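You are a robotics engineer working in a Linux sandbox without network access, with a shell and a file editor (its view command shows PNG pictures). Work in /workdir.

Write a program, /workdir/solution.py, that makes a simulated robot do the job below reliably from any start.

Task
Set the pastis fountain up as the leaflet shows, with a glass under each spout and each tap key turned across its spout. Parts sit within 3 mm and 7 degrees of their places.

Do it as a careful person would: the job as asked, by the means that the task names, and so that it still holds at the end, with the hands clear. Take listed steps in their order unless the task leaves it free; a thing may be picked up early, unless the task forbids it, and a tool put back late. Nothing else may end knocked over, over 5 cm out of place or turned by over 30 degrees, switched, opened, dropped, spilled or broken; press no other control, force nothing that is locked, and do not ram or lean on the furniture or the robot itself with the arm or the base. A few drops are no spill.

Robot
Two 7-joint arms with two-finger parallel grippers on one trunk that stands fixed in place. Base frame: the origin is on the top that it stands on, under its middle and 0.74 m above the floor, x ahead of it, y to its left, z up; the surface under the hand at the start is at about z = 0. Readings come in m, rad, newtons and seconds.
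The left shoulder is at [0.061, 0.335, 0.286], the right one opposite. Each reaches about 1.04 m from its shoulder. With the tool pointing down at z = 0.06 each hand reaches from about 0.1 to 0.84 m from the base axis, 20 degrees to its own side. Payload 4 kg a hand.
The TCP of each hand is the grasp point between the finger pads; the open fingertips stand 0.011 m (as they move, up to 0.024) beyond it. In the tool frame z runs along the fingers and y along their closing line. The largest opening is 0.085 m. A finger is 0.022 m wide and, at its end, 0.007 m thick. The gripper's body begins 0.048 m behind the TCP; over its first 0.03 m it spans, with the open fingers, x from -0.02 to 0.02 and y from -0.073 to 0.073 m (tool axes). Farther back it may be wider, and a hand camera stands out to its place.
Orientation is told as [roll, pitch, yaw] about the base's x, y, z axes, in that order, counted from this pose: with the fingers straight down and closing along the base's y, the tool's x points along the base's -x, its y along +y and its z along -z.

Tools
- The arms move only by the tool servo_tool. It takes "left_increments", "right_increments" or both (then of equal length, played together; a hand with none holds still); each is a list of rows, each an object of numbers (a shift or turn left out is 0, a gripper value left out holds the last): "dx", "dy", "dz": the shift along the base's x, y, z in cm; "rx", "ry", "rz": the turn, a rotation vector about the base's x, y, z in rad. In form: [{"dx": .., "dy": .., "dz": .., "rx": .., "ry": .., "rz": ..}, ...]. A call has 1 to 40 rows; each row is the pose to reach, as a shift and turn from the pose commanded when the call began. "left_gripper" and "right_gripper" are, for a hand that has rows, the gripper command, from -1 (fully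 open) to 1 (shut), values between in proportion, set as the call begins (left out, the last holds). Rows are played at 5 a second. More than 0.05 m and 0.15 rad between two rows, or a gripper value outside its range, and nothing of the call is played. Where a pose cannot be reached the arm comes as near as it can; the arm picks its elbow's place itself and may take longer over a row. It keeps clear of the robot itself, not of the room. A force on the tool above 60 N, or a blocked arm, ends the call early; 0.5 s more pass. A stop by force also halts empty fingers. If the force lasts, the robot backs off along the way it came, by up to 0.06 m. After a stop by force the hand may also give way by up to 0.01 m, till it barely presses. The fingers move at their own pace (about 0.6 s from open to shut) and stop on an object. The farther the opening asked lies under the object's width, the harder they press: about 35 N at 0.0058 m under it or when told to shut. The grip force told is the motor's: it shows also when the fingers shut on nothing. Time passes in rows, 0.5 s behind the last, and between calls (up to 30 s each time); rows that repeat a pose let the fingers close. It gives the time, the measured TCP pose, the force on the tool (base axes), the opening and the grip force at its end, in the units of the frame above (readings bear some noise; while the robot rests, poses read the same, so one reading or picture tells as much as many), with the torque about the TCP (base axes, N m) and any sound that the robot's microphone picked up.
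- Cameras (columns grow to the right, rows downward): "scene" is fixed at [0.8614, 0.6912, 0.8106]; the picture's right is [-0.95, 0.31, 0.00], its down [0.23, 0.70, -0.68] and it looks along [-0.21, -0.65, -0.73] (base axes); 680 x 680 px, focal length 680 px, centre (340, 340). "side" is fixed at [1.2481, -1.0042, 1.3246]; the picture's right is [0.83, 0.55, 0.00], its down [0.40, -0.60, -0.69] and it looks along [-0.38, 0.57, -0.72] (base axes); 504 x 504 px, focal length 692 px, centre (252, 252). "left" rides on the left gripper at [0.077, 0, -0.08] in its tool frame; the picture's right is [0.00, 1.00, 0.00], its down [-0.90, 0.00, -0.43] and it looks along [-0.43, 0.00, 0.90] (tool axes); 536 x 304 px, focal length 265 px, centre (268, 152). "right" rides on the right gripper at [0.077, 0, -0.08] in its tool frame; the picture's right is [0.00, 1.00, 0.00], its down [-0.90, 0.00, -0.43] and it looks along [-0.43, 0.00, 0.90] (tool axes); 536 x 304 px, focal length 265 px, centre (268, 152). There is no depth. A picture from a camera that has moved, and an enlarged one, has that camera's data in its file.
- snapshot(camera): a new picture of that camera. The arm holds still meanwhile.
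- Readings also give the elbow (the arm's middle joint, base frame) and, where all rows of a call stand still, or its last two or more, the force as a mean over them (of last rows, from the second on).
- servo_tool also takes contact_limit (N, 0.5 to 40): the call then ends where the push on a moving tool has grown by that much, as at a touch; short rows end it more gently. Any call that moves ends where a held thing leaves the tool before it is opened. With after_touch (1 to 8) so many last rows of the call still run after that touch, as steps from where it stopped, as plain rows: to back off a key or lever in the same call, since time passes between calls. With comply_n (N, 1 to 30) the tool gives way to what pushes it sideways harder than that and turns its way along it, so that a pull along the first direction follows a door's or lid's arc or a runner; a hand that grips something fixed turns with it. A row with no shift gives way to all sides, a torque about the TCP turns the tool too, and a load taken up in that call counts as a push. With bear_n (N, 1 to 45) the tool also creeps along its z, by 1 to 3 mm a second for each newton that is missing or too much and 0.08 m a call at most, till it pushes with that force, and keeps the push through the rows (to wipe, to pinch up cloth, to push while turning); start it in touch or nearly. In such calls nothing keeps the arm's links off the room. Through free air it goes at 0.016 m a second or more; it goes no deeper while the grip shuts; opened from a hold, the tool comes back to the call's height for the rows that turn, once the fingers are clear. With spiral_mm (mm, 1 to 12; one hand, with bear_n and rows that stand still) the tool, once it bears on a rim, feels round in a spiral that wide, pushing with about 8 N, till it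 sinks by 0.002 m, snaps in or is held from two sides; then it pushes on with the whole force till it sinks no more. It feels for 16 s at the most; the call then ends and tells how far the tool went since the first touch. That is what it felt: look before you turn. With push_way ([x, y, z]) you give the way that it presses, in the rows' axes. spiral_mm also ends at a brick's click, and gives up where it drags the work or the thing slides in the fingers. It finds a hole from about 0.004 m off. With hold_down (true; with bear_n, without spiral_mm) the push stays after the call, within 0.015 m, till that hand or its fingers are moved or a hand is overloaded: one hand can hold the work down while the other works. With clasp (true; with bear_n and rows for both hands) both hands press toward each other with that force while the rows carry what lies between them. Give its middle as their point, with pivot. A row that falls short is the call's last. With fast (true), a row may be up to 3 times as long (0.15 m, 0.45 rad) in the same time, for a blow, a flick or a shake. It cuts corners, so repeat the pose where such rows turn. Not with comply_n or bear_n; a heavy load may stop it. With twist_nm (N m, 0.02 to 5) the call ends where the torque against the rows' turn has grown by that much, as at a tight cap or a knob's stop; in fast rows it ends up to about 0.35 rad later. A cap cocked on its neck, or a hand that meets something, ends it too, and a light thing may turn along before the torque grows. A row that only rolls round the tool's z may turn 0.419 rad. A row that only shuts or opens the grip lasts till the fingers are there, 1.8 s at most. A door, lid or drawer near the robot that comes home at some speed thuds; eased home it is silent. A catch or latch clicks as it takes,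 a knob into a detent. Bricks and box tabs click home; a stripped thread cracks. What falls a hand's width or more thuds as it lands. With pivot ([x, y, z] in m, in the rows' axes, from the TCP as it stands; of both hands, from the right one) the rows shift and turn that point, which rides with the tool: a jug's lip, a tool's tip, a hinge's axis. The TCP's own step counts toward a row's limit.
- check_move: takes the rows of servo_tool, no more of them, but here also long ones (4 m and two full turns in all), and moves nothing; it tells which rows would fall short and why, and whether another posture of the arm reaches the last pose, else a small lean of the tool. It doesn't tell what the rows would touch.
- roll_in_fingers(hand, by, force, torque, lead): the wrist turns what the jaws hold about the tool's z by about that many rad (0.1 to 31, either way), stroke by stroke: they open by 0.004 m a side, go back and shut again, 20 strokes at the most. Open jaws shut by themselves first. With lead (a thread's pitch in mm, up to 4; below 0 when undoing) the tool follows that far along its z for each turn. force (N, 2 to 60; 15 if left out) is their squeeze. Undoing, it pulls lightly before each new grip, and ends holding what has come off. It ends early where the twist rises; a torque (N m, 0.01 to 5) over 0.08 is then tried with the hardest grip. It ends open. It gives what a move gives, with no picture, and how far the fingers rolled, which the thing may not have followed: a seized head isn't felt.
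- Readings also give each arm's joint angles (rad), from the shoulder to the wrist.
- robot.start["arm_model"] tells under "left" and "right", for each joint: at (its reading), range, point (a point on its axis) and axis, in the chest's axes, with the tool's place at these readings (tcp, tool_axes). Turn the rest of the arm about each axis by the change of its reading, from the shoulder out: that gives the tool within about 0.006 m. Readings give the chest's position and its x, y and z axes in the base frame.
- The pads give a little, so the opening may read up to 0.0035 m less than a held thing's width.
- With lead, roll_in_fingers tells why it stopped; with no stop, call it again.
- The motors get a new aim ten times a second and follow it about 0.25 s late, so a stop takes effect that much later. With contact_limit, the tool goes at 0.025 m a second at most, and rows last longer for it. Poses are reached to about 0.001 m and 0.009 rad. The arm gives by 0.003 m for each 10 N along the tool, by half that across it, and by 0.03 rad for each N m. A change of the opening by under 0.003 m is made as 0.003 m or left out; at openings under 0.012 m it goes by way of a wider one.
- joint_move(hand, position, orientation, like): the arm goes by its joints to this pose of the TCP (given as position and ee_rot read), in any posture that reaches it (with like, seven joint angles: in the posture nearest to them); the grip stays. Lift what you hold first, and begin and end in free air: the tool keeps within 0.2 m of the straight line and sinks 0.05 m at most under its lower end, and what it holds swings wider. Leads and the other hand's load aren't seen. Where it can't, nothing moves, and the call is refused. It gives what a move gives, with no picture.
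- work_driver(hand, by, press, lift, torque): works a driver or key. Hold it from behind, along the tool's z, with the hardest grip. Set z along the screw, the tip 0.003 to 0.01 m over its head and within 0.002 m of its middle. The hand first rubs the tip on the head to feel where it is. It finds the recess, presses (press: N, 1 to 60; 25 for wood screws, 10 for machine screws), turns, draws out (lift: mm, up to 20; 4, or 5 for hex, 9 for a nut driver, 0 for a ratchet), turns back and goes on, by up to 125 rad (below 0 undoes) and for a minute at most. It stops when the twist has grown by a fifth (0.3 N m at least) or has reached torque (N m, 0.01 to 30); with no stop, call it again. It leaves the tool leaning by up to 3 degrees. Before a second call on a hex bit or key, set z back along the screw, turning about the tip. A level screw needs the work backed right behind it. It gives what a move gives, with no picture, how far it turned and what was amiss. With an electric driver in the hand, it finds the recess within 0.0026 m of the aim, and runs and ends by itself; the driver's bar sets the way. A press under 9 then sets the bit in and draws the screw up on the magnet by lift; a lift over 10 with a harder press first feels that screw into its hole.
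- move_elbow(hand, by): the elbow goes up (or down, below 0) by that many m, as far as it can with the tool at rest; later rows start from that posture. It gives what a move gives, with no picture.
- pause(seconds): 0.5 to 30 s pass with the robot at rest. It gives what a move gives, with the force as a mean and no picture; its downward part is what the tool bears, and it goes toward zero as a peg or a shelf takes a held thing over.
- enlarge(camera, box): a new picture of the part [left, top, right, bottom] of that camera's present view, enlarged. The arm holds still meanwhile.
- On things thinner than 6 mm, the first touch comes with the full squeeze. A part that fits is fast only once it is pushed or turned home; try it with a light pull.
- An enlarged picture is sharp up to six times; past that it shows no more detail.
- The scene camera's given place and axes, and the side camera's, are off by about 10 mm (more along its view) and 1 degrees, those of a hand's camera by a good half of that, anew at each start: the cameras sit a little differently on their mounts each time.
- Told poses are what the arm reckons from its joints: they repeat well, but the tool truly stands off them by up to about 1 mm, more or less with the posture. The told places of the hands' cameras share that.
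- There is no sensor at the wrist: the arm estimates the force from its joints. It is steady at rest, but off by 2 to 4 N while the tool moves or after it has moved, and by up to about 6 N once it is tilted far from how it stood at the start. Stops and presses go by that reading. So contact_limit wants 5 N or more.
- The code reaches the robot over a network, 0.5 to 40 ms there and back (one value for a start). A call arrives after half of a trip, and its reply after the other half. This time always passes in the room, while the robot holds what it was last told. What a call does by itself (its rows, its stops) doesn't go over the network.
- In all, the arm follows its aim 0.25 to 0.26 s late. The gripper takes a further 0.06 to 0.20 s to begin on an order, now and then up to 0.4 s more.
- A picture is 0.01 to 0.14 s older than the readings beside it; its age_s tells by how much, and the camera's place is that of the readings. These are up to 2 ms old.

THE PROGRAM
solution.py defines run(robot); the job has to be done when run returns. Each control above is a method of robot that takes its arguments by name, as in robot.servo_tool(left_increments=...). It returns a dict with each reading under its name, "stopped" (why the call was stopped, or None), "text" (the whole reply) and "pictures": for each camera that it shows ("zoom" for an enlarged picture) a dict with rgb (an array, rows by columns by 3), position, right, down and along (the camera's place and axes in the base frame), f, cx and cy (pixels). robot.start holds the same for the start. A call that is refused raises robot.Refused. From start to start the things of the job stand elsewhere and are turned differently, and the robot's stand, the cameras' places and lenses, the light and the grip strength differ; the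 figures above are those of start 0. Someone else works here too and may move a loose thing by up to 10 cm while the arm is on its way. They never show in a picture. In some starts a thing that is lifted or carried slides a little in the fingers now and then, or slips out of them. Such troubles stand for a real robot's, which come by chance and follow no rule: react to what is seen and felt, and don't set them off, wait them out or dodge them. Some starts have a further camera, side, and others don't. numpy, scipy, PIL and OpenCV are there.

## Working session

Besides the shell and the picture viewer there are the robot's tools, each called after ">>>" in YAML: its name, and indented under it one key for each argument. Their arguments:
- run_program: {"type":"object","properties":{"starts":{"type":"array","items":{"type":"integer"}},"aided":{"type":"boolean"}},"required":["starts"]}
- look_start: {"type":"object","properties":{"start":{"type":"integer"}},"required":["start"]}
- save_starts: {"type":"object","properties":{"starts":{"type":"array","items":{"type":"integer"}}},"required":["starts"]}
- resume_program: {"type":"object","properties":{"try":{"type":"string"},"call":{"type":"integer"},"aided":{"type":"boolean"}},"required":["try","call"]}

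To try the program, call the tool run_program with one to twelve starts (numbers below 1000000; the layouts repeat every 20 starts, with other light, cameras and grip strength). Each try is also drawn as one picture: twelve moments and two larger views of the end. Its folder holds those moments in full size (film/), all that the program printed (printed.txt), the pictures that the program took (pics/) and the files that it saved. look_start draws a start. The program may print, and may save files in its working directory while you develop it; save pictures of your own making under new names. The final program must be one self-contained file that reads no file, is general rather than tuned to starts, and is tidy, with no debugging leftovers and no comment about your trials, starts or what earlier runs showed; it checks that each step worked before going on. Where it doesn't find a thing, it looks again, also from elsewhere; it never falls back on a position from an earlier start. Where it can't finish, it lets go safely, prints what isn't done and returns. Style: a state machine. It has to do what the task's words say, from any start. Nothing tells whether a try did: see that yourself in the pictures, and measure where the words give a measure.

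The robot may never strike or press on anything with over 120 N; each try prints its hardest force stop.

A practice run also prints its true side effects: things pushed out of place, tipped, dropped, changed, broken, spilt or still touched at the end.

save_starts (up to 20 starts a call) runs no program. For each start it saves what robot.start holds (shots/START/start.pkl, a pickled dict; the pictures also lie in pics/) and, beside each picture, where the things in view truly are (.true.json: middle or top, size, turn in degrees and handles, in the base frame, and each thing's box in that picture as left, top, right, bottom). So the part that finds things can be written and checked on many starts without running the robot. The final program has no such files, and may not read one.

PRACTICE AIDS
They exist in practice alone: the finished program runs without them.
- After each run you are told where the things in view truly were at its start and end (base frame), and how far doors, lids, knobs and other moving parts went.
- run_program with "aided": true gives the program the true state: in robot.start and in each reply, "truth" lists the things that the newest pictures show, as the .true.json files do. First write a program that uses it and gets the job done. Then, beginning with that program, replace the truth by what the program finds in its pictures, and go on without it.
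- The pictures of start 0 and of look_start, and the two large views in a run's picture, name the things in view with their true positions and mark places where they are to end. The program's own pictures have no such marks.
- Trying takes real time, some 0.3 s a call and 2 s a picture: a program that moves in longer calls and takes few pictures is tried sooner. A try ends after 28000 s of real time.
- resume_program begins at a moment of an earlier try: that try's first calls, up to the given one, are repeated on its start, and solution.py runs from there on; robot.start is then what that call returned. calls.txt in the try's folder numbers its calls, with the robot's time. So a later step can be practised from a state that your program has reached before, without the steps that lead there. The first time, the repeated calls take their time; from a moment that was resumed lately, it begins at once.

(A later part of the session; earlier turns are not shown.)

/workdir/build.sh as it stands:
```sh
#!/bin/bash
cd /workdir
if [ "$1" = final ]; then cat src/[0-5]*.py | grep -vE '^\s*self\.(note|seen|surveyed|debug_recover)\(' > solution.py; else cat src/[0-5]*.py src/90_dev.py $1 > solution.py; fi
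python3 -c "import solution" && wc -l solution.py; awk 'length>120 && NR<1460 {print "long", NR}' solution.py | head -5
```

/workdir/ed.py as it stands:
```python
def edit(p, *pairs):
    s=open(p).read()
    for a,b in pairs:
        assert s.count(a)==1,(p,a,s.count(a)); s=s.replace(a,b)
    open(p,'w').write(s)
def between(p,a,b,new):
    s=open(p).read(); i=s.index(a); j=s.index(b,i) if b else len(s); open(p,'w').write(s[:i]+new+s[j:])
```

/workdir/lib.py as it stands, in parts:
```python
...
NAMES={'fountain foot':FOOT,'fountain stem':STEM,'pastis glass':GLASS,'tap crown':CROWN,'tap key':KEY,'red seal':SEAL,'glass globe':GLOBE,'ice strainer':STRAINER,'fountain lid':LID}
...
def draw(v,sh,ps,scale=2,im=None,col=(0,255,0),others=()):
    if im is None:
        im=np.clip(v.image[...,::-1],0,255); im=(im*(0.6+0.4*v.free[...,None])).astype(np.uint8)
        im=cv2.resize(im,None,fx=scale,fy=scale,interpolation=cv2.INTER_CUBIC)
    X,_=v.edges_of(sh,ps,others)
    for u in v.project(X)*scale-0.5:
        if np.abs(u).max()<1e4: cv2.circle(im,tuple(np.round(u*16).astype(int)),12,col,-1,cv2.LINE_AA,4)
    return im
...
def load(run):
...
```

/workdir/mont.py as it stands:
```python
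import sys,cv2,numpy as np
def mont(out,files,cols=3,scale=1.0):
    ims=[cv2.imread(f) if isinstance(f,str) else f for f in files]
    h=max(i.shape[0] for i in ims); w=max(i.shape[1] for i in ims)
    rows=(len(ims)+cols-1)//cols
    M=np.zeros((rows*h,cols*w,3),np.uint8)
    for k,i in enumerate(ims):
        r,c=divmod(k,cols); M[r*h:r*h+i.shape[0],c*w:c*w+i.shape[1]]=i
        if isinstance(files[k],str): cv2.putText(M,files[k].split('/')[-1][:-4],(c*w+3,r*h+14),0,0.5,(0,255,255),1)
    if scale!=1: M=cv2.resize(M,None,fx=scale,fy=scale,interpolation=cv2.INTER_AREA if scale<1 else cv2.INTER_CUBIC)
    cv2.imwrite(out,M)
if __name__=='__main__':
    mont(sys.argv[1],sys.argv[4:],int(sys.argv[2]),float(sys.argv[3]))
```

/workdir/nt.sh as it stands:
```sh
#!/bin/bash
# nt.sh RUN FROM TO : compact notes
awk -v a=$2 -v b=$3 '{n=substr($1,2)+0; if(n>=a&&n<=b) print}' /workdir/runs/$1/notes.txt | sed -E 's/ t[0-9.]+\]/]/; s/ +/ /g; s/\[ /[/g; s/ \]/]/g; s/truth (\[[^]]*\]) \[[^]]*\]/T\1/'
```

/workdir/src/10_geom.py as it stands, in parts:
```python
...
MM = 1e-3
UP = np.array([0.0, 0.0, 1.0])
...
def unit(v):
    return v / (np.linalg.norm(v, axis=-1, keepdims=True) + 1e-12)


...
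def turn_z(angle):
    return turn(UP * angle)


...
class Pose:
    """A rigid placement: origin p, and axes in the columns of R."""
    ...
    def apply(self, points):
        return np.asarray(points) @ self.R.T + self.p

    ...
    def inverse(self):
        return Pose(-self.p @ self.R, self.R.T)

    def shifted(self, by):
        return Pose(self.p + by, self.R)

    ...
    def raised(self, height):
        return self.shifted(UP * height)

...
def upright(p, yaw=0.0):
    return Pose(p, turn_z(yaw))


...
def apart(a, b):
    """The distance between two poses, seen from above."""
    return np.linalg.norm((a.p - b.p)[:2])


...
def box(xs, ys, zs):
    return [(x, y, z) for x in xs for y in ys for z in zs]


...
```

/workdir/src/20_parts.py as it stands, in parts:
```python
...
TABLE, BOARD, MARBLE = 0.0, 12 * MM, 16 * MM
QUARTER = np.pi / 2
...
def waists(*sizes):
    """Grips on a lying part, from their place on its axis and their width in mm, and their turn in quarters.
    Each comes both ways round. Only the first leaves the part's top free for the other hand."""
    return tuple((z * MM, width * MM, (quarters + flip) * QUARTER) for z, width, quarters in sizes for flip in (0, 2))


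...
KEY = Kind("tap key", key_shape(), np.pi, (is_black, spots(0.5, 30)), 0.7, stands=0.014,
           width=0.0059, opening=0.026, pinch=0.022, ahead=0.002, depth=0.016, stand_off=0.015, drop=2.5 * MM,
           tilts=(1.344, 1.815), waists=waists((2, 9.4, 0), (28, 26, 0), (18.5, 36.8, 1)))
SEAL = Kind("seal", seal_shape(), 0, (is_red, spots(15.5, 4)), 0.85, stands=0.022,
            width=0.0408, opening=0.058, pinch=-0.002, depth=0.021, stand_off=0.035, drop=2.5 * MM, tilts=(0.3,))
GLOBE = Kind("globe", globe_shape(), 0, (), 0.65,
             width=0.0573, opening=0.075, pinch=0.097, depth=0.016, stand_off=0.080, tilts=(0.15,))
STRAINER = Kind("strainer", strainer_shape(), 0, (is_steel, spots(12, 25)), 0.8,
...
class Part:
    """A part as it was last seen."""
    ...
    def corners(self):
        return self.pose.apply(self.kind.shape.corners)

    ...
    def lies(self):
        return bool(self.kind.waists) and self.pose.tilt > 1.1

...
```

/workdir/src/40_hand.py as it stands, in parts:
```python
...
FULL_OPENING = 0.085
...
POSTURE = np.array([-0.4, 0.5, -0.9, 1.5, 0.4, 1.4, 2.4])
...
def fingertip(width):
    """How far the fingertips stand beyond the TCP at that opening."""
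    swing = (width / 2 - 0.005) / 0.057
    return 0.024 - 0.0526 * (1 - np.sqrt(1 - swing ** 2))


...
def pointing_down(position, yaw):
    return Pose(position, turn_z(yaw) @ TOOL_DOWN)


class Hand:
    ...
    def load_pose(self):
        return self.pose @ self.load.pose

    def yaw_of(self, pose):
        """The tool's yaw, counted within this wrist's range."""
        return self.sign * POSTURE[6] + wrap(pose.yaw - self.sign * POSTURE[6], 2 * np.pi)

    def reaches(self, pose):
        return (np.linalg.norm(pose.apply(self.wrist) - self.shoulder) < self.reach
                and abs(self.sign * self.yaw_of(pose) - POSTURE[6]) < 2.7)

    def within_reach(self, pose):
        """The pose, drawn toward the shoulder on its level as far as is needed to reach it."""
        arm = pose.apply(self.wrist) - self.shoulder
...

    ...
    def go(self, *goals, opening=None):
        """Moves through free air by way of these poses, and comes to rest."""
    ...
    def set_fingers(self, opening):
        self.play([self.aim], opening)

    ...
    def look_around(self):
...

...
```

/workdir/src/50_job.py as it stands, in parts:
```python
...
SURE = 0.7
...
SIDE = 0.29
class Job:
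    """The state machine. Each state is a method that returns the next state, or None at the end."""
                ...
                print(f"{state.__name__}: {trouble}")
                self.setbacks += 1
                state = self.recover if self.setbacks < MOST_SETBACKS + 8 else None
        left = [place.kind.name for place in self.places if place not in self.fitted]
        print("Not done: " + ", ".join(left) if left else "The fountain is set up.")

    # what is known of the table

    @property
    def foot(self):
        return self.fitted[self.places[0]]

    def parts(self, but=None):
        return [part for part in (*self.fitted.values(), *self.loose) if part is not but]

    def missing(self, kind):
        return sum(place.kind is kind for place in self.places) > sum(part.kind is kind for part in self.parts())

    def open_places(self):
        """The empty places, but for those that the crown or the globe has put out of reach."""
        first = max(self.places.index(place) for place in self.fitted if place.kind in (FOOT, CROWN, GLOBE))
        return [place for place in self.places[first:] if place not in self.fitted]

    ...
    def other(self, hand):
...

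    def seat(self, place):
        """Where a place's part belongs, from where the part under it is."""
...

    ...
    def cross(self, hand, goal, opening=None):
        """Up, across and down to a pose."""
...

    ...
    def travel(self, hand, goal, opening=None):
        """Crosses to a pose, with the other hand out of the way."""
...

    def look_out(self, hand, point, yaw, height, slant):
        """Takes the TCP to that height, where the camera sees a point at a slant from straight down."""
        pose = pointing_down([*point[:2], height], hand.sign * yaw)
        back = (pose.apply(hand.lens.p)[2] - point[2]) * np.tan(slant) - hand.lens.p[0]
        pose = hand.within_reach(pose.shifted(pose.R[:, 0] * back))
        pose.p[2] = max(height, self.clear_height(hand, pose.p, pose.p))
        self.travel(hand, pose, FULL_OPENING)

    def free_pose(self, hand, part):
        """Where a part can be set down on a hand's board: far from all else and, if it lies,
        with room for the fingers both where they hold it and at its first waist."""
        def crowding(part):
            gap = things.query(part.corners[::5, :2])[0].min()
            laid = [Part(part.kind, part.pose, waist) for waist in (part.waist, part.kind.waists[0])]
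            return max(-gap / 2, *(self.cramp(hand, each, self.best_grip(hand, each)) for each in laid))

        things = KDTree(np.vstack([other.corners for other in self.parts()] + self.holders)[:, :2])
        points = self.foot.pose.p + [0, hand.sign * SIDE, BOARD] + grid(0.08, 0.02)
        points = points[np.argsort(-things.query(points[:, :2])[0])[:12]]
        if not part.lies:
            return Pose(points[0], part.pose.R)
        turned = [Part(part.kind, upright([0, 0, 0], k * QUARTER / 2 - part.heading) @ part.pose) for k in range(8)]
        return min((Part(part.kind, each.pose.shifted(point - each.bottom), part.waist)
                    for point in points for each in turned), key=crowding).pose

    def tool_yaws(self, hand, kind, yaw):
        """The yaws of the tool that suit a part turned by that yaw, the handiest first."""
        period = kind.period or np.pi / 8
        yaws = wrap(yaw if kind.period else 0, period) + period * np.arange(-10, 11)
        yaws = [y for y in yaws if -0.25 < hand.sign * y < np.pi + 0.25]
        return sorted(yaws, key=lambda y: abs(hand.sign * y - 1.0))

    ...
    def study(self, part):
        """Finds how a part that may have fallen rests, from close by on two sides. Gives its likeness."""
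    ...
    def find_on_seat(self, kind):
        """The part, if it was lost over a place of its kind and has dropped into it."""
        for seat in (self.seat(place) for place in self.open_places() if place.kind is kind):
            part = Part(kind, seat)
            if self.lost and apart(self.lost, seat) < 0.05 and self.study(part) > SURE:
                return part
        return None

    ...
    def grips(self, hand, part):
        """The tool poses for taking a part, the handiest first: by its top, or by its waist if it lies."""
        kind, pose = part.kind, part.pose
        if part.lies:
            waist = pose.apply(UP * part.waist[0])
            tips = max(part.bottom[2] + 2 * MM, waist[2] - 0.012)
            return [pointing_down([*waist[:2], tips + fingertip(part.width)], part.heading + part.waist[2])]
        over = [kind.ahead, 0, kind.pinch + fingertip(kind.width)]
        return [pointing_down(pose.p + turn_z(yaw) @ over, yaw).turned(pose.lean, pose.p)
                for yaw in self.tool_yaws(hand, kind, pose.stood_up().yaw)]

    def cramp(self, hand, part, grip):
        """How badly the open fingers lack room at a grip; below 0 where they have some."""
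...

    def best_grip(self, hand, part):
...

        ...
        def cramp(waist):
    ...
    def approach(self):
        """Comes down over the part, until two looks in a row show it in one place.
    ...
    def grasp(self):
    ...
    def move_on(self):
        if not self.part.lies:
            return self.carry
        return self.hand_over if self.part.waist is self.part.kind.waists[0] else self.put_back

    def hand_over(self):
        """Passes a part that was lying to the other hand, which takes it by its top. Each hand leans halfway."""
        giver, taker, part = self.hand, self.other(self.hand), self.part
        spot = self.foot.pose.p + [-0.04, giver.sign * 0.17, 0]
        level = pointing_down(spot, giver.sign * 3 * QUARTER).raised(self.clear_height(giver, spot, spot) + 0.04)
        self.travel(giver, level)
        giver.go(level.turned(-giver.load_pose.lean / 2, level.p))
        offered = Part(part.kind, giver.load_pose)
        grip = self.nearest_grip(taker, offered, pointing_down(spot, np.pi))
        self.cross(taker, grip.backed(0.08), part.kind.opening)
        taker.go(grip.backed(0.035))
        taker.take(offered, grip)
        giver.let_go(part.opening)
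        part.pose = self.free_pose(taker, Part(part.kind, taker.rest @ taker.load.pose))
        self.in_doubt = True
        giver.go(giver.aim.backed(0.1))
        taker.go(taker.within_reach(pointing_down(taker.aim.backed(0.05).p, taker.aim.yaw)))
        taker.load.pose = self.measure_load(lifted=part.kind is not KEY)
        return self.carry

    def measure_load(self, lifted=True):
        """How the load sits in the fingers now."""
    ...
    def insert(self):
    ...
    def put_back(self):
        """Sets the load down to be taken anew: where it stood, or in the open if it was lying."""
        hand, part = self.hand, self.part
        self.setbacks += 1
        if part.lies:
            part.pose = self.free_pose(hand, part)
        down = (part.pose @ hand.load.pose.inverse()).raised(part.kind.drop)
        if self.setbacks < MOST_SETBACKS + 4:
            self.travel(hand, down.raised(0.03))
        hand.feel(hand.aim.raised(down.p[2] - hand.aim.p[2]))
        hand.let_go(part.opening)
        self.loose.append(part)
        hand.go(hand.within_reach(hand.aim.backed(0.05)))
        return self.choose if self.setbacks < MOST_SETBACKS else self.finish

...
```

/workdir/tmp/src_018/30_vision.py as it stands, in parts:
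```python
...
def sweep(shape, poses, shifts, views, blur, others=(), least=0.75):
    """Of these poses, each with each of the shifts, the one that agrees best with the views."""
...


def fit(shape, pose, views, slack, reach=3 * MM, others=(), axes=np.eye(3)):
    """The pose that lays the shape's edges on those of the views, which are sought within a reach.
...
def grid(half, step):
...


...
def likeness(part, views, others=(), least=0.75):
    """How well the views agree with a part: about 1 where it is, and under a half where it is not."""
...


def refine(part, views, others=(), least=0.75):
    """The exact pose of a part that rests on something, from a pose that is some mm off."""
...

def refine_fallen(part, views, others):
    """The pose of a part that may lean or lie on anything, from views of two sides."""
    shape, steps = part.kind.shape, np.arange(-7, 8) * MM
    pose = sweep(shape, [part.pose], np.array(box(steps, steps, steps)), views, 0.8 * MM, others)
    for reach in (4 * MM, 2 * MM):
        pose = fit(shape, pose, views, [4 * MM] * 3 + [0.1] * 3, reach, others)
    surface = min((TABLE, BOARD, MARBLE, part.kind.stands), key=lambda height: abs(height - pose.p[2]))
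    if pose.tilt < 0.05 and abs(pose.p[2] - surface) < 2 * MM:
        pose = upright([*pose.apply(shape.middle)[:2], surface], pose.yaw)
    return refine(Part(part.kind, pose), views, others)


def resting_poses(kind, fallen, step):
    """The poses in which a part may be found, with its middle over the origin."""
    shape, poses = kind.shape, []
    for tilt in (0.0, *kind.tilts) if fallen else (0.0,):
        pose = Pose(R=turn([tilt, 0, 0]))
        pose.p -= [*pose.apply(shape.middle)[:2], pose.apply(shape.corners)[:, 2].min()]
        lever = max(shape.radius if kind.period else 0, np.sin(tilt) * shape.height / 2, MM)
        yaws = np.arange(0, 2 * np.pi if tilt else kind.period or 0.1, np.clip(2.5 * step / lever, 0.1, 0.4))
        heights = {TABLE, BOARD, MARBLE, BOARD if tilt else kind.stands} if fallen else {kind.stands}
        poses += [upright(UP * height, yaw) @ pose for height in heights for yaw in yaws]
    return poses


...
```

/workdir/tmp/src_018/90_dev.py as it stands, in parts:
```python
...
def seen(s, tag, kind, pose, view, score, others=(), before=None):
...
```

```bash
cd /workdir && python3 - <<'E'
from ed import *
edit('src/20_parts.py',
("drop=2.5 * MM, tilts=(0.3,))","drop=2.5 * MM,\n            tilts=(0.3, 0.55))"),
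("stand_off=0.080, tilts=(0.15,))","stand_off=0.080, tilts=(0.15, 0.94))"),
("""    @property
    def width(self):""","""    @property
    def leans(self):
        \"\"\"Whether it is a round part that rests at a slant.\"\"\"
        return not self.kind.period and not self.lies and self.pose.tilt > 0.25

    @property
    def width(self):"""))
edit('src/40_hand.py',
("""        return (np.linalg.norm(pose.apply(self.wrist) - self.shoulder) < self.reach
                and abs(self.sign * self.yaw_of(pose) - POSTURE[6]) < 2.7)
""","""        \"\"\"Whether the arm is long enough for a pose, and its wrist can bend and turn that far.\"\"\"
        arm = pose.apply(self.wrist) - self.shoulder
        stretch = np.linalg.norm(arm) / self.reach
        bend = np.arccos(unit(arm) @ pose.R[:, 2]) - 0.7 * np.arccos(min(stretch, 1))
        return stretch < 1 and bend < 2.1 and abs(self.sign * self.yaw_of(pose) - POSTURE[6]) < 2.7
"""))
edit('src/30_vision.py',
("""    for reach in (4 * MM, 2 * MM):
        pose = fit(shape, pose, views, [4 * MM] * 3 + [0.1] * 3, reach, others)
""","""    angles = np.arange(-2, 3) * 3 * MM / max(shape.radius, shape.height / 2)
    for _ in range(3):
        turns = sorted(box(angles, angles, angles if part.kind.period else [0]), key=np.linalg.norm)
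        poses = [pose.turned(pose.R @ vector, pose.apply(shape.middle)) for vector in turns]
        pose = sweep(shape, poses, np.array(box(*[steps[3::2][:5]] * 3)), views, 0.8 * MM, others)
    for reach in (4 * MM, 2 * MM):
        pose = fit(shape, pose, views, [4 * MM] * 3 + [0.1] * 3, reach, others)
"""))
between('src/50_job.py',"    def free_pose(self, hand, part):","    def tool_yaws(",'''    def free_pose(self, hand, part):
        """Where a hand can set the part that it holds down on its board, far from all else and with room for
        the fingers. A lying part is laid with room at its first waist, too; any other is stood upright."""
        def crowding(laid):
            cramps = [self.cramp(hand, laid, laid.pose @ hand.load.pose.inverse())]
            if laid.lies:
                again = Part(laid.kind, laid.pose, laid.kind.waists[0])
                cramps.append(self.cramp(hand, again, self.best_grip(hand, again)))
            return max(-things.query(laid.corners[::5, :2])[0].min() / 2, *cramps)

        things = KDTree(np.vstack([other.corners for other in self.parts()] + self.holders)[:, :2])
        points = self.foot.pose.p + [0, hand.sign * SIDE, BOARD] + grid(0.08, 0.02)
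        points = points[np.argsort(-things.query(points[:, :2])[0])[:12]]
        rest = part.pose if part.lies else Pose()
        turned = [Part(part.kind, Pose(R=turn_z(k * QUARTER / 2) @ rest.R)) for k in range(8)]
        return min((Part(part.kind, each.pose.shifted(point - each.bottom), part.waist)
                    for point in points for each in turned), key=crowding).pose

''')
edit('src/50_job.py',
("""        self.travel(hand, pose, FULL_OPENING)
""","""        self.travel(hand, hand.within_reach(pose), FULL_OPENING)
"""),
('''        """The tool poses for taking a part, the handiest first: by its top, or by its waist if it lies."""
''','''        """The tool poses for taking a part, the handiest first: by its top, or by its waist if it lies.
        The tool follows a leaning part only part of the way, and less far at each further try."""
'''),
("""        over = [kind.ahead, 0, kind.pinch + fingertip(kind.width)]
""","""        if part.leans:
            slant = min(pose.tilt, 0.45 / max(part.tries, 1))
            tips = pose.apply(UP * (kind.pinch + 0.011 * np.sin(pose.tilt - slant)))
            return [pointing_down(tips + UP * fingertip(kind.width), yaw).turned(unit(pose.lean) * slant, tips)
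                    for yaw in (part.heading, part.heading + np.pi)]
        over = [kind.ahead, 0, kind.pinch + fingertip(kind.width)]
"""),
("""        if not part.lies:
            hand.load.pose = self.measure_load(lifted=False)
""","""        if not (part.lies or part.leans):
            hand.load.pose = self.measure_load(lifted=False)
"""),
("""        if not self.part.lies:
            return self.carry
        return self.hand_over if self.part.waist is self.part.kind.waists[0] else self.put_back
""","""        part = self.part
        if part.lies and part.waist is part.kind.waists[0]:
            return self.hand_over
        return self.put_back if part.lies or part.leans else self.carry
"""),
("part.pose = self.free_pose(taker, Part(part.kind, taker.rest @ taker.load.pose))","part.pose = self.free_pose(taker, Part(part.kind, Pose()))"),
('''where it stood, or in the open if it was lying."""''','''where it stood, or in the open if it was lying or leaning."""'''),
("""        if part.lies:
            part.pose = self.free_pose(hand, part)
""","""        if part.lies or part.leans:
            part.pose = self.free_pose(hand, part)
"""))
E
./build.sh; cat > tmp/rf.py <<'E'
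import sys; sys.path.insert(0,'/workdir')
from lib import *
# re-run refine_fallen on logged studies, from disturbed first guesses
rng=np.random.default_rng(0)
for run in sys.argv[1:]:
    for l in load(run):
        if l['tag']!='study': continue
        k=l['kind']; v=l['views']; ts=[t for t in v[0].picture.get('truth') or [] if NAMES.get(t['name']) is k]
        mid=l['pose'].apply(k.shape.middle); t=min(ts,key=lambda t:np.linalg.norm(t['centre']-mid)) if ts else None
        if not t or np.linalg.norm(t['centre']-mid)>0.016: continue
        p=Part(k,l['pose'].turned(rng.normal(0,0.07,3),mid).shifted(rng.normal(0,2*MM,3))); t0=time.time()
        p.pose=refine_fallen(p,v,l['others'])
        print(run,l['call'],k.name,'was',round(l['score'],2),round(np.degrees(l['pose'].tilt)),'now',round(likeness(p,v,l['others']),2),round(np.degrees(p.pose.tilt)),'true',t['tilt'],((p.middle-t['centre'])/MM).round(0),round(time.time()-t0))
E
python3 tmp/rf.py 021_start43 016_start35 014_start33 2>&1 | tail -50
```

```text
1574 solution.py
021_start43 74 stem was 1.11 0 now 1.11 0 true 0 [-1.  1. -1.] 7
021_start43 117 glass was 1.18 0 now 1.18 0 true 0 [-3. -0. -0.] 2
021_start43 216 crown was 1.12 0 now 1.12 0 true 0 [-2. -0. -0.] 8
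021_start43 247 crown was 1.09 0 now 1.09 0 true 0 [-2. -0. -1.] 9
021_start43 309 tap key was 1.11 1 now 1.12 1 true 0 [-0.  1.  1.] 5
021_start43 426 seal was 0.53 7 now 0.4 17 true 26 [-4. -1. -8.] 1
021_start43 464 seal was 0.86 21 now 0.87 22 true 26 [-2. -1. -2.] 2
016_start35 64 stem was 1.13 87 now 1.15 87 true 87 [-1. -0. -2.] 5
016_start35 119 glass was 1.17 0 now 1.18 0 true 0 [-0. -0.  0.] 2
016_start35 160 glass was 1.11 0 now 1.12 0 true 0 [-1.  0. -0.] 2
016_start35 181 glass was 1.13 0 now 1.11 0 true 0 [-1. -0.  0.] 2
016_start35 267 crown was 1.13 0 now 1.13 0 true 0 [-1.  1. -0.] 11
016_start35 308 tap key was 1.15 0 now 1.15 0 true 0 [-1. -0. -1.] 4
016_start35 348 tap key was 1.21 0 now 1.2 0 true 0 [-1. -0. -1.] 4
016_start35 389 tap key was 1.19 0 now 1.19 0 true 0 [-1.  0. -1.] 4
016_start35 429 tap key was 1.22 0 now 1.23 0 true 0 [-1.  0. -1.] 4
016_start35 449 tap key was 0.9 68 now 0.91 69 true 69 [-1.  0. -1.] 4
016_start35 457 tap key was 0.42 3 now 0.82 60 true 69 [-2.  1. -3.] 4
016_start35 532 seal was 1.12 0 now 1.11 0 true 0 [-0.  1. -0.] 1
016_start35 587 globe was 0.96 0 now 0.96 0 true 0 [-1. -1. -0.] 2
016_start35 626 strainer was 1.05 0 now 1.01 12 true 0 [ 0.  2. -1.] 2
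016_start35 665 lid was 1.19 0 now 1.18 0 true 0 [-1.  0. -0.] 1
014_start33 68 stem was 1.1 95 now 1.11 95 true 95 [ 0. -1. -1.] 7
014_start33 463 glass was 0.8 84 now 1.06 85 true 84 [ 0. -1. -2.] 1
014_start33 549 tap key was 0.91 104 now 0.91 104 true 104 [2. 0. 0.] 4
014_start33 574 tap key was 0.93 105 now 0.92 102 true 104 [0. 0. 1.] 4
```

```bash
cd /workdir && python3 - <<'E'
from ed import *
between('src/30_vision.py',"def refine_fallen(part, views, others):","def resting_poses(",'''def refine_fallen(part, views, others):
    """The pose of a part that may lean or lie on anything, from views of two sides."""
    kind, shape, steps = part.kind, part.kind.shape, np.arange(-7, 8) * MM
    guesses = [sweep(shape, [part.pose], np.array(box(steps, steps, steps)), views, 0.8 * MM, others)]
    angles, steps = np.arange(-2, 3) * 3 * MM / max(shape.radius, shape.height / 2), steps[3:12:2]
    for _ in range(3):
        pose, turns = guesses[-1], box(angles, angles, angles if kind.period else [0])
        poses = [pose.turned(pose.R @ vector, pose.apply(shape.middle)) for vector in turns]
        guesses.append(sweep(shape, poses, np.array(box(steps, steps, steps)), views, 0.8 * MM, others))
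    finds = []
    for pose in guesses[0], guesses[-1]:
        for reach in (4 * MM, 2 * MM):
            pose = fit(shape, pose, views, [4 * MM] * 3 + [0.1] * 3, reach, others)
        surface = min((TABLE, BOARD, MARBLE, kind.stands), key=lambda height: abs(height - pose.p[2]))
        if pose.tilt < 0.05 and abs(pose.p[2] - surface) < 2 * MM:
            pose = upright([*pose.apply(shape.middle)[:2], surface], pose.yaw)
        finds.append(Part(kind, refine(Part(kind, pose), views, others)))
    return max(finds, key=lambda find: likeness(find, views, others) - 0.2 * find.pose.tilt).pose


''')
edit('src/50_job.py',("""            part = Part(kind, seat)
            if self.lost and apart(self.lost, seat) < 0.05 and self.study(part) > SURE:
                return part
""","""            for part in Part(kind, seat), Part(kind, seat.raised(0.6 * kind.depth)):
                if self.lost and apart(self.lost, seat) < 0.05 and self.study(part) > SURE:
                    return part
"""))
E
python3 tmp/rf.py 021_start43 016_start35 014_start33 2>&1 | awk '{print $2,$3,$4,$5,$6,$7,$8,$9,$10,$11,$12}' | grep -v " 0 true 0"
cat > tmp/95_lean.py <<'E'

# dev: tips the globe over and leans the seal on its peg, to practise the recovery
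BUDGET = 500
TODO = [SEAL, GLOBE, GLOBE]
_choose = Job.choose
def choose(s):
    rng = np.random.default_rng(int(abs(s.foot.pose.p[0]) * 1e6) + s.robot.n)
    for kind in (SEAL, GLOBE):
        s.place = next(p for p in s.places if p.kind is kind)
        if s.missing(kind): return s.hunt
        s.part = next(p for p in s.loose if p.kind is kind)
        if s.part.leans: return s.approach
    if not TODO: return s.finish
    kind = TODO.pop(0); part = s.part = next(p for p in s.loose if p.kind is kind)
    s.approach(); s.grasp(); hand = s.hand
    a = rng.uniform(0, 2 * np.pi); way = np.array([np.cos(a), np.sin(a), 0])
    if kind is SEAL:
        hand.go(hand.aim.shifted(way * rng.uniform(0.012, 0.025)))
    else:
        if way[0] > 0.3: way[0] *= -1
        hand.go(hand.aim.turned(np.cross(UP, way) * 0.55, hand.load_pose.p).raised(-0.01))
    print('TIP', kind.name, s.robot.n)
    hand.set_fingers(0.085)
choose.__name__ = 'choose'
Job.choose = choose
Job.open_places = lambda s: []
Job.inspect = lambda s: s.choose
_pb = Job.put_back
def put_back(s):
    hand = s.hand; s.seen('held', s.part.kind, hand.load_pose, hand.look_around(), 0)
    state = _pb(s); s.seen('put', s.part.kind, s.part.pose, hand.look_around(), 0); print('PUT', s.robot.n)
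    return state
put_back.__name__ = 'put_back'
Job.put_back = put_back
E
./build.sh tmp/95_lean.py
```

```text
309 tap key was 1.11 1 now 1.12 1 true 0
426 seal was 0.53 7 now 0.52 12 true 26 [
464 seal was 0.86 21 now 0.87 22 true 26 [-2.
64 stem was 1.13 87 now 1.15 87 true 87 [-1.
449 tap key was 0.9 68 now 0.91 69 true 69
457 tap key was 0.42 3 now 0.82 60 true 69
68 stem was 1.1 95 now 1.11 95 true 95 [
463 glass was 0.8 84 now 1.07 85 true 84 [
549 tap key was 0.91 104 now 0.91 104 true 104
574 tap key was 0.93 105 now 0.92 102 true 104
1611 solution.py
```

>>> run_program:
  starts: [0,3,4]
  aided: true

```text
start 0: the program ran to its end; ended at 490 s after 215 calls; force stops 0; side effects: none; picture: runs/024_start0/film.png
truly, at the start (base frame, m): fountain foot middle [0.583, 0.046, 0.021], turned 81.0 degrees; fountain stem middle [0.698, -0.144, 0.063], turned 90.0 degrees; pastis glass middle [0.507, 0.435, 0.049], turned 86.0 degrees; pastis glass middle [0.698, -0.322, 0.049], turned 90.0 degrees; pastis glass middle [0.698, -0.232, 0.049], turned 90.0 degrees; pastis glass middle [0.596, 0.429, 0.049], turned 86.0 degrees; tap crown middle [0.555, -0.182, 0.035], turned 90.0 degrees; tap key middle [0.716, 0.425, 0.033], turned 86.0 degrees; tap key middle [0.615, -0.317, 0.033], turned 90.0 degrees; tap key middle [0.555, -0.317, 0.033], turned 90.0 degrees; tap key middle [0.682, 0.367, 0.033], turned 86.0 degrees; red seal middle [0.485, -0.307, 0.025], turned 90.0 degrees; glass globe middle [0.522, 0.299, 0.067], turned 86.0 degrees; ice strainer middle [0.631, 0.256, 0.033], turned 86.0 degrees; fountain lid middle [0.712, 0.294, 0.03], turned 86.0 degrees; fountain leaflet middle [0.302, -0.111, 0.133], turned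 91.0 degrees
truly, at the end (base frame, m): fountain foot middle [0.583, 0.046, 0.021], turned 81.0 degrees; fountain stem middle [0.698, -0.144, 0.063], turned 90.0 degrees; pastis glass middle [0.507, 0.435, 0.049], turned 86.0 degrees; pastis glass middle [0.698, -0.322, 0.049], turned 90.0 degrees; pastis glass middle [0.698, -0.232, 0.049], turned 90.0 degrees; pastis glass middle [0.596, 0.429, 0.049], turned 86.0 degrees; tap crown middle [0.555, -0.182, 0.035], turned 90.0 degrees; tap key middle [0.716, 0.425, 0.033], turned 86.0 degrees; tap key middle [0.615, -0.317, 0.033], turned 90.0 degrees; tap key middle [0.555, -0.317, 0.033], turned 90.0 degrees; tap key middle [0.682, 0.367, 0.033], turned 86.0 degrees; red seal middle [0.533, -0.273, 0.015], turned 91.0 degrees; glass globe middle [0.513, 0.265, 0.067], turned 144.0 degrees; ice strainer middle [0.631, 0.256, 0.033], turned 86.0 degrees; fountain lid middle [0.712, 0.294, 0.03], turned 86.0 degrees; dark fountain parts board middle [0.605, 0.338, 0.015], turned 86.0 degrees
TIP seal 56
choose: the seal has left the fingers
   at call 57
grasp: the fingers missed the seal
   at call 74
grasp: the fingers missed the seal
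   at call 83
grasp: the fingers missed the seal
   at call 92
grasp: the fingers missed the seal
   at call 101
   |110| stopped in row 2 (right hand): the held thing left the tool; the commanded pose is now the measured one
   |111| stopped in row 1 (right hand): the held thing left the tool; the commanded pose is now the measured one
grasp: the fingers missed the seal
   at call 112
   |123| stopped in row 2 (right hand): the held thing left the tool; the commanded pose is now the measured one
grasp: the fingers missed the seal
   at call 123
approach: the seal is not where it was
   at call 127
PUT 151
TIP globe 162
choose: the globe has left the fingers
   at call 163
PUT 201
choose: the globe is not where it was
   at call 205
Not done: stem, glass, glass, glass, glass, crown, tap key, tap key, tap key, tap key, seal, globe, strainer, lid

start 3: the program ran to its end; ended at 486 s after 241 calls; force stops 0; side effects: none; picture: runs/024_start3/film.png
truly, at the start (base frame, m): fountain foot middle [0.577, 0.043, 0.021], turned 86.0 degrees; fountain stem middle [0.69, -0.145, 0.063], turned 90.0 degrees; pastis glass middle [0.444, 0.436, 0.049], turned 90.0 degrees; pastis glass middle [0.69, -0.323, 0.049], turned 90.0 degrees; pastis glass middle [0.69, -0.233, 0.049], turned 90.0 degrees; pastis glass middle [0.534, 0.436, 0.049], turned 90.0 degrees; tap crown middle [0.547, -0.183, 0.035], turned 90.0 degrees; tap key middle [0.654, 0.44, 0.033], turned 90.0 degrees; tap key middle [0.607, -0.318, 0.033], turned 90.0 degrees; tap key middle [0.547, -0.318, 0.033], turned 90.0 degrees; tap key middle [0.624, 0.381, 0.033], turned 90.0 degrees; red seal middle [0.477, -0.308, 0.025], turned 90.0 degrees; glass globe middle [0.469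, 0.301, 0.067], turned 90.0 degrees; ice strainer middle [0.58, 0.266, 0.033], turned 90.0 degrees; fountain lid middle [0.659, 0.309, 0.03], turned 90.0 degrees; fountain leaflet middle [0.294, -0.144, 0.133], turned 98.0 degrees
truly, at the end (base frame, m): fountain foot middle [0.577, 0.043, 0.021], turned 86.0 degrees; fountain stem middle [0.69, -0.145, 0.063], turned 90.0 degrees; pastis glass middle [0.444, 0.436, 0.049], turned 90.0 degrees; pastis glass middle [0.69, -0.323, 0.049], turned 90.0 degrees; pastis glass middle [0.69, -0.233, 0.049], turned 90.0 degrees; pastis glass middle [0.534, 0.436, 0.049], turned 90.0 degrees; tap crown middle [0.547, -0.183, 0.035], turned 90.0 degrees; tap key middle [0.654, 0.44, 0.033], turned 90.0 degrees; tap key middle [0.607, -0.318, 0.033], turned 90.0 degrees; tap key middle [0.547, -0.318, 0.033], turned 90.0 degrees; tap key middle [0.624, 0.381, 0.033], turned 90.0 degrees; red seal middle [0.483, -0.33, 0.023], turned 94.0 degrees; glass globe middle [0.469, 0.301, 0.067], turned 90.0 degrees; ice strainer middle [0.58, 0.266, 0.033], turned 90.0 degrees; fountain lid middle [0.659, 0.309, 0.03], turned 90.0 degrees; dark fountain parts board middle [0.549, 0.346, 0.015], turned 90.0 degrees
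TIP seal 55
choose: the seal has left the fingers
   at call 56
   |72| stopped in row 1 (right hand): the held thing left the tool; the commanded pose is now the measured one
grasp: the fingers missed the seal
   at call 75
grasp: the fingers missed the seal
   at call 84
grasp: the fingers missed the seal
   at call 95
approach: the seal is not where it was
   at call 101
grasp: the fingers missed the seal
   at call 123
grasp: the fingers missed the seal
   at call 134
grasp: the fingers missed the seal
   at call 147
grasp: the fingers missed the seal
   at call 158
grasp: the fingers missed the seal
   at call 169
grasp: the fingers missed the seal
   at call 181
grasp: the fingers missed the seal
   at call 193
grasp: the fingers missed the seal
   at call 204
grasp: the fingers missed the seal
   at call 215
approach: the seal is not where it was
   at call 219
grasp: the fingers missed the seal
   at call 238
Not done: stem, glass, glass, glass, glass, crown, tap key, tap key, tap key, tap key, seal, globe, strainer, lid

start 4: the program ran to its end; ended at 609 s after 239 calls; force stops 0; side effects: none; picture: runs/024_start4/film.png
truly, at the start (base frame, m): fountain foot middle [0.609, 0.053, 0.021], turned 92.0 degrees; fountain stem middle [0.687, -0.153, 0.063], turned 93.0 degrees; pastis glass middle [0.449, 0.414, 0.049], turned 96.0 degrees; pastis glass middle [0.696, -0.331, 0.049], turned 93.0 degrees; pastis glass middle [0.692, -0.241, 0.049], turned 93.0 degrees; pastis glass middle [0.539, 0.424, 0.049], turned 96.0 degrees; tap crown middle [0.546, -0.198, 0.035], turned 93.0 degrees; tap key middle [0.658, 0.441, 0.033], turned 96.0 degrees; tap key middle [0.613, -0.33, 0.033], turned 93.0 degrees; tap key middle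 [0.553, -0.333, 0.033], turned 93.0 degrees; tap key middle [0.634, 0.379, 0.033], turned 96.0 degrees; red seal middle [0.483, -0.327, 0.025], turned 93.0 degrees; glass globe middle [0.489, 0.283, 0.067], turned 96.0 degrees; ice strainer middle [0.604, 0.26, 0.033], turned 96.0 degrees; fountain lid middle [0.677, 0.312, 0.03], turned 96.0 degrees; fountain leaflet middle [0.299, -0.123, 0.133], turned 94.0 degrees
truly, at the end (base frame, m): fountain foot middle [0.609, 0.053, 0.021], turned 92.0 degrees; fountain stem middle [0.687, -0.153, 0.063], turned 94.0 degrees; pastis glass middle [0.449, 0.414, 0.049], turned 96.0 degrees; pastis glass middle [0.699, -0.331, 0.049], turned 94.0 degrees; pastis glass middle [0.693, -0.241, 0.049], turned 94.0 degrees; pastis glass middle [0.539, 0.424, 0.049], turned 96.0 degrees; tap crown middle [0.547, -0.2, 0.035], turned 93.0 degrees; tap key middle [0.658, 0.441, 0.033], turned 96.0 degrees; tap key middle [0.616, -0.331, 0.033], turned 94.0 degrees; tap key middle [0.556, -0.335, 0.033], turned 94.0 degrees; tap key middle [0.634, 0.379, 0.033], turned 96.0 degrees; red seal middle [0.453, -0.319, 0.015], turned 106.0 degrees; glass globe middle [0.516, 0.175, 0.051], turned -10.0 degrees; ice strainer middle [0.604, 0.26, 0.033], turned 96.0 degrees; fountain lid middle [0.677, 0.312, 0.03], turned 96.0 degrees; dark fountain parts board middle [0.563, 0.336, 0.015], turned 96.0 degrees
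TIP seal 57
choose: the seal has left the fingers
   at call 58
   |75| stopped in row 1 (right hand): the held thing left the tool; the commanded pose is now the measured one
grasp: the fingers missed the seal
   at call 78
grasp: the fingers missed the seal
   at call 89
grasp: the fingers missed the seal
   at call 100
   |109| stopped in row 2 (right hand): the held thing left the tool; the commanded pose is now the measured one
grasp: the fingers missed the seal
   at call 111
   |120| stopped in row 2 (right hand): the held thing left the tool; the commanded pose is now the measured one
grasp: the fingers missed the seal
   at call 122
grasp: the fingers missed the seal
   at call 133
grasp: the fingers missed the seal
   at call 144
approach: the seal is not where it was
   at call 150
grasp: the fingers missed the seal
   at call 171
approach: the seal is not where it was
   at call 175
TIP globe 197
choose: the globe has left the fingers
   at call 198
hunt: the globe is not found
   at call 237
Not done: stem, glass, glass, glass, glass, crown, tap key, tap key, tap key, tap key, seal, globe, strainer, lid
```

```bash
cd /workdir && ./nt.sh 024_start0 57 215 | cut -c1-150 | awk 'NR<12 || /globe|held|put/'; python3 - <<'E'
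from lib import *
ims=[]
for run,calls in (('024_start0',(66,80)),('024_start3',(66,80)),('024_start4',(66,80))):
    L=[l for l in load(run) if l.get('kind') is SEAL and l['tag']=='study']
    l=L[0]
    for v in l['views']: ims.append(draw(v,SEAL.shape,l['pose'],1,others=l['others']))
    T=pickle.load(open(f'runs/{run}/trace.pkl','rb'))
    print(run,l['pose'].p,np.degrees(l['pose'].tilt),[(n,r['right_position'],r['right_width'],r['right_grasp_force']) for n,_,r in T if 69<=n<=78 and 'right_width' in r and r['right_width']<0.06][:6])
mont('tmp/m.png',ims,2,0.8)
E
```

```text
[57] recover at [0.4855 -0.3226 0.0668] 0.0853 0.1
[67] study seal 1.05 [0.4853 -0.3221 0.0222] -0.3 t29.2 T[0.485, -0.324, 0.024] 89.0 29 err [0.4 0.7 0.4]
[69] examine seal 1.05 [0.4856 -0.3221 0.0222] -0.3 t29.2 T[0.485, -0.324, 0.024] 89.0 29 err [0.6 0.7 0.4]
[71] examine seal 1.07 [0.4855 -0.3225 0.0222] -0.3 t29.2 T[0.485, -0.324, 0.024] 89.0 29 err [0.5 0.3 0.4]
[74] recover at [0.4862 -0.3317 0.0412] 0.0372 5.5
[78] examine seal 1.03 [0.4855 -0.322 0.0222] -0.3 t29.2 T[0.485, -0.323, 0.024] 89.0 29 err [0.6 -0.3 0.4]
[80] examine seal 1.06 [0.4855 -0.3217 0.0222] -0.3 t29.2 T[0.485, -0.323, 0.024] 89.0 29 err [0.6 0. 0.4]
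[83] recover at [0.4855 -0.3275 0.0448] 0.0375 4.0
[87] examine seal 1.02 [0.4852 -0.3212 0.0222] -0.3 t29.2 T[0.485, -0.323, 0.024] 90.0 29 err [0.3 0.5 0.3]
[89] examine seal 1.02 [0.4851 -0.3216 0.0221] -0.3 t29.2 T[0.485, -0.323, 0.024] 90.0 29 err [0.2 0.2 0.3]
[92] recover at [0.4856 -0.3254 0.0458] 0.0372 4.1
[146] held seal 0 [0.4855 -0.3152 0.0478] -0.8 t31.2 T[0.485, -0.317, 0.05] 92.0 31 err [0.4 0.5 -0.1]
[151] put seal 0 [0.5326 -0.2734 0.012] -0.0 t0.0 T[0.533, -0.273, 0.015] 91.0 0 err [-0.4 -0.4 -0.5]
[154] examine globe 1.07 [0.5221 0.2977 0.012] 0.0 t0.0 T[0.522, 0.299, 0.067] 86.0 0 err [0.1 -1.3 -0.]
[156] examine globe 1.06 [0.5224 0.2975 0.012] 0.0 t0.0 T[0.522, 0.299, 0.067] 86.0 0 err [0.4 -1.5 -0.]
[160] load globe 0.93 [0.5226 0.2978 0.0117] 0.2 t0.6 moved [0.46 0.08 0.18] [0.1 0.5 0.] T[0.522, 0.299, 0.067] 86.0 1 err [1.1 -1.4 -0.3]
[173] study globe 0.88 [0.5042 0.2881 0.0302] -28.5 t53.8 T[0.483, 0.25, 0.063] 130.0 54 err [0.4 -1.1 -0.3]
[177] study globe 0.39 [0.4108 0.3246 0.0486] -170.7 t81.8 T[0.483, 0.25, 0.063] 130.0 54 err [-72.1 129.1 -6.6]
[181] study globe 0.37 [0.4094 0.3291 0.0217] -172.5 t79.3 T[0.483, 0.25, 0.063] 130.0 54 err [-73.4 133.2 -31.2]
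[185] study globe 0.37 [0.5387 0.1086 0.0134] 23.0 t10.0 T[0.483, 0.25, 0.063] 130.0 54 err [60.9 -149.4 4.6]
[189] examine globe 0.93 [0.5038 0.2879 0.0302] -28.5 t53.8 T[0.483, 0.25, 0.063] 130.0 54 err [0.1 -1.4 -0.3]
[191] examine globe 0.9 [0.5039 0.2883 0.0302] -28.5 t53.8 T[0.483, 0.25, 0.063] 130.0 54 err [0.2 -0.9 -0.3]
[196] held globe 0 [0.5032 0.2889 0.0555] -28.2 t54.0 T[0.477, 0.237, 0.074] 123.0 32 err [5.4 12.5 13.8]
[201] put globe 0 [0.5126 0.3066 0.012] -0.0 t0.0 T[0.513, 0.265, 0.067] 144.0 0 err [-0.4 41.6 0.]
[205] examine globe 0.08 [0.518 0.312 0.012] -0.0 t0.0 T[0.513, 0.265, 0.067] 144.0 0 err [5. 47. -0.]
[214] study globe 0.99 [0.5136 0.2638 0.012] 0.0 t0.0 T[0.513, 0.265, 0.067] 144.0 0 err [0.6 -1.2 0.]
024_start0 [ 0.4853 -0.3221  0.0222] 29.17407120119187 [(70, [0.4864, -0.3442, 0.0677], 0.0583, 0.1), (72, [0.4863, -0.3317, 0.041], 0.0583, 0.1), (73, [0.4862, -0.3317, 0.0412], 0.0372, 5.4), (74, [0.4862, -0.3317, 0.0412], 0.0372, 5.5), (75, [0.4862, -0.3317, 0.0411], 0.058, 0.0), (76, [0.4869, -0.3486, 0.0768], 0.058, 0.1)]
024_start3 [ 0.4782 -0.3308  0.0197] 22.884611904310976 [(69, [0.4783, -0.3496, 0.064], 0.0585, 0.1), (71, [0.4785, -0.3386, 0.0383], 0.0585, 0.0), (72, [0.479, -0.3381, 0.038], 0.0385, 2.0), (73, [0.4789, -0.3382, 0.0379], 0.038, 2.6), (74, [0.479, -0.3383, 0.0383], 0.0348, 9.1), (75, [0.479, -0.3383, 0.0383], 0.0348, 9.1)]
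024_start4 [ 0.4631 -0.3243  0.0192] 27.614771971825885 [(69, [0.4576, -0.3257, 0.1064], 0.0585, 0.0), (70, [0.4545, -0.3254, 0.0879], 0.0585, 0.0), (72, [0.4412, -0.3253, 0.0646], 0.0585, 0.1), (74, [0.4548, -0.3249, 0.0379], 0.0585, 0.0), (75, [0.4546, -0.3249, 0.037], 0.0394, 9.6), (76, [0.4544, -0.325, 0.037], 0.0388, 5.7)]
```

View /workdir/tmp/m.png

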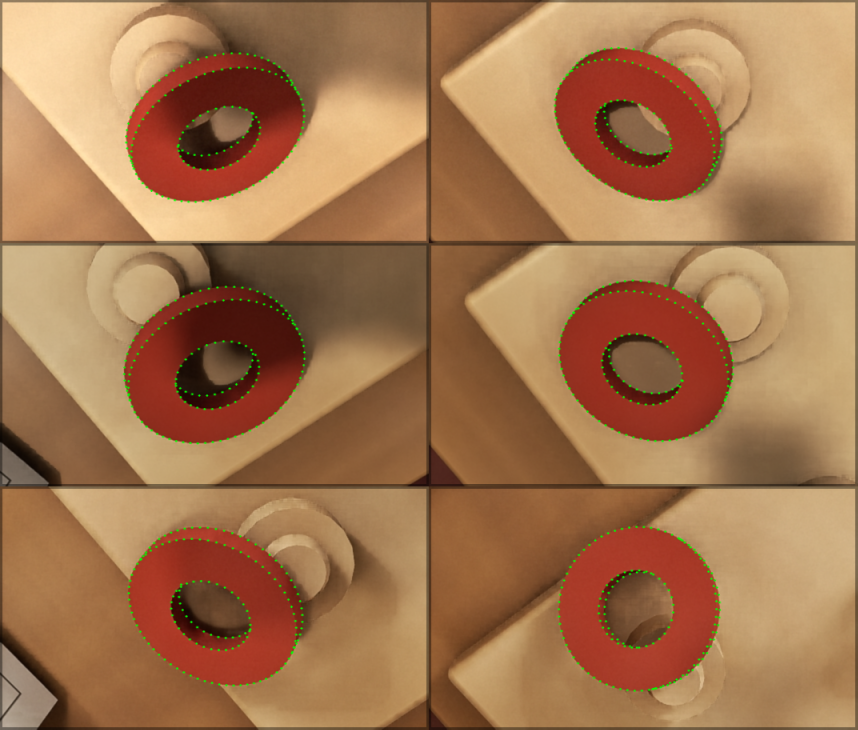

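```bash
cd /workdir && cat > solution.py <<'E'
import numpy as np, cv2
def run(robot):
    ims=[]
    def shot():
        ims.append(robot.enlarge(camera='right', box=[178,120,358,222])['pictures']['zoom']['rgb'][...,::-1])
    def go(dz=0,w=None):
        kw={} if w is None else dict(right_gripper=1-2*w/85)
        r=robot.servo_tool(right_increments=[dict(dz=dz)]*3,**kw); print(dz,w,r['right_width'],r['right_grasp_force'],r['right_position'],r['stopped'])
    shot(); go(0,28); shot(); go(2); shot(); go(0,22); shot()
    cv2.imwrite('probe.png',np.vstack([np.hstack(ims[:2]),np.hstack(ims[2:])]))
E
```

```text
(no output)
```

>>> resume_program:
  try: "024_start3"
  call: 75

```text
start 3: the program ran to its end; ended at 183 s after 7 calls; force stops 0; side effects: fountain seal is still touched; picture: runs/025_start3/film.png
truly, at the start (base frame, m): fountain foot middle [0.577, 0.043, 0.021], turned 86.0 degrees; fountain stem middle [0.69, -0.145, 0.063], turned 90.0 degrees; pastis glass middle [0.444, 0.436, 0.049], turned 90.0 degrees; pastis glass middle [0.69, -0.323, 0.049], turned 90.0 degrees; pastis glass middle [0.69, -0.233, 0.049], turned 90.0 degrees; pastis glass middle [0.534, 0.436, 0.049], turned 90.0 degrees; tap crown middle [0.547, -0.183, 0.035], turned 90.0 degrees; tap key middle [0.654, 0.44, 0.033], turned 90.0 degrees; tap key middle [0.607, -0.318, 0.033], turned 90.0 degrees; tap key middle [0.547, -0.318, 0.033], turned 90.0 degrees; tap key middle [0.624, 0.381, 0.033], turned 90.0 degrees; red seal middle [0.477, -0.308, 0.025], turned 90.0 degrees; glass globe middle [0.469, 0.301, 0.067], turned 90.0 degrees; ice strainer middle [0.58, 0.266, 0.033], turned 90.0 degrees; fountain lid middle [0.659, 0.309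, 0.03], turned 90.0 degrees; fountain leaflet middle [0.294, -0.144, 0.133], turned 98.0 degrees
truly, at the end (base frame, m): fountain foot middle [0.577, 0.043, 0.021], turned 86.0 degrees; fountain stem middle [0.69, -0.145, 0.063], turned 90.0 degrees; pastis glass middle [0.444, 0.436, 0.049], turned 90.0 degrees; pastis glass middle [0.69, -0.323, 0.049], turned 90.0 degrees; pastis glass middle [0.69, -0.233, 0.049], turned 90.0 degrees; pastis glass middle [0.534, 0.436, 0.049], turned 90.0 degrees; tap crown middle [0.547, -0.183, 0.035], turned 90.0 degrees; tap key middle [0.654, 0.44, 0.033], turned 90.0 degrees; tap key middle [0.607, -0.318, 0.033], turned 90.0 degrees; tap key middle [0.547, -0.318, 0.033], turned 90.0 degrees; tap key middle [0.624, 0.381, 0.033], turned 90.0 degrees; red seal middle [0.478, -0.331, 0.042], turned 91.0 degrees; glass globe middle [0.469, 0.301, 0.067], turned 90.0 degrees; ice strainer middle [0.58, 0.266, 0.033], turned 90.0 degrees; fountain lid middle [0.659, 0.309, 0.03], turned 90.0 degrees; pale fountain parts board middle [0.587, -0.233, 0.015], turned 90.0 degrees
0 28 0.0325 17.0 [0.4788, -0.3386, 0.0384] None
2 None 0.0325 16.5 [0.4788, -0.3383, 0.0584] None
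0 22 0.0296 29.6 [0.4787, -0.3383, 0.0582] None
```

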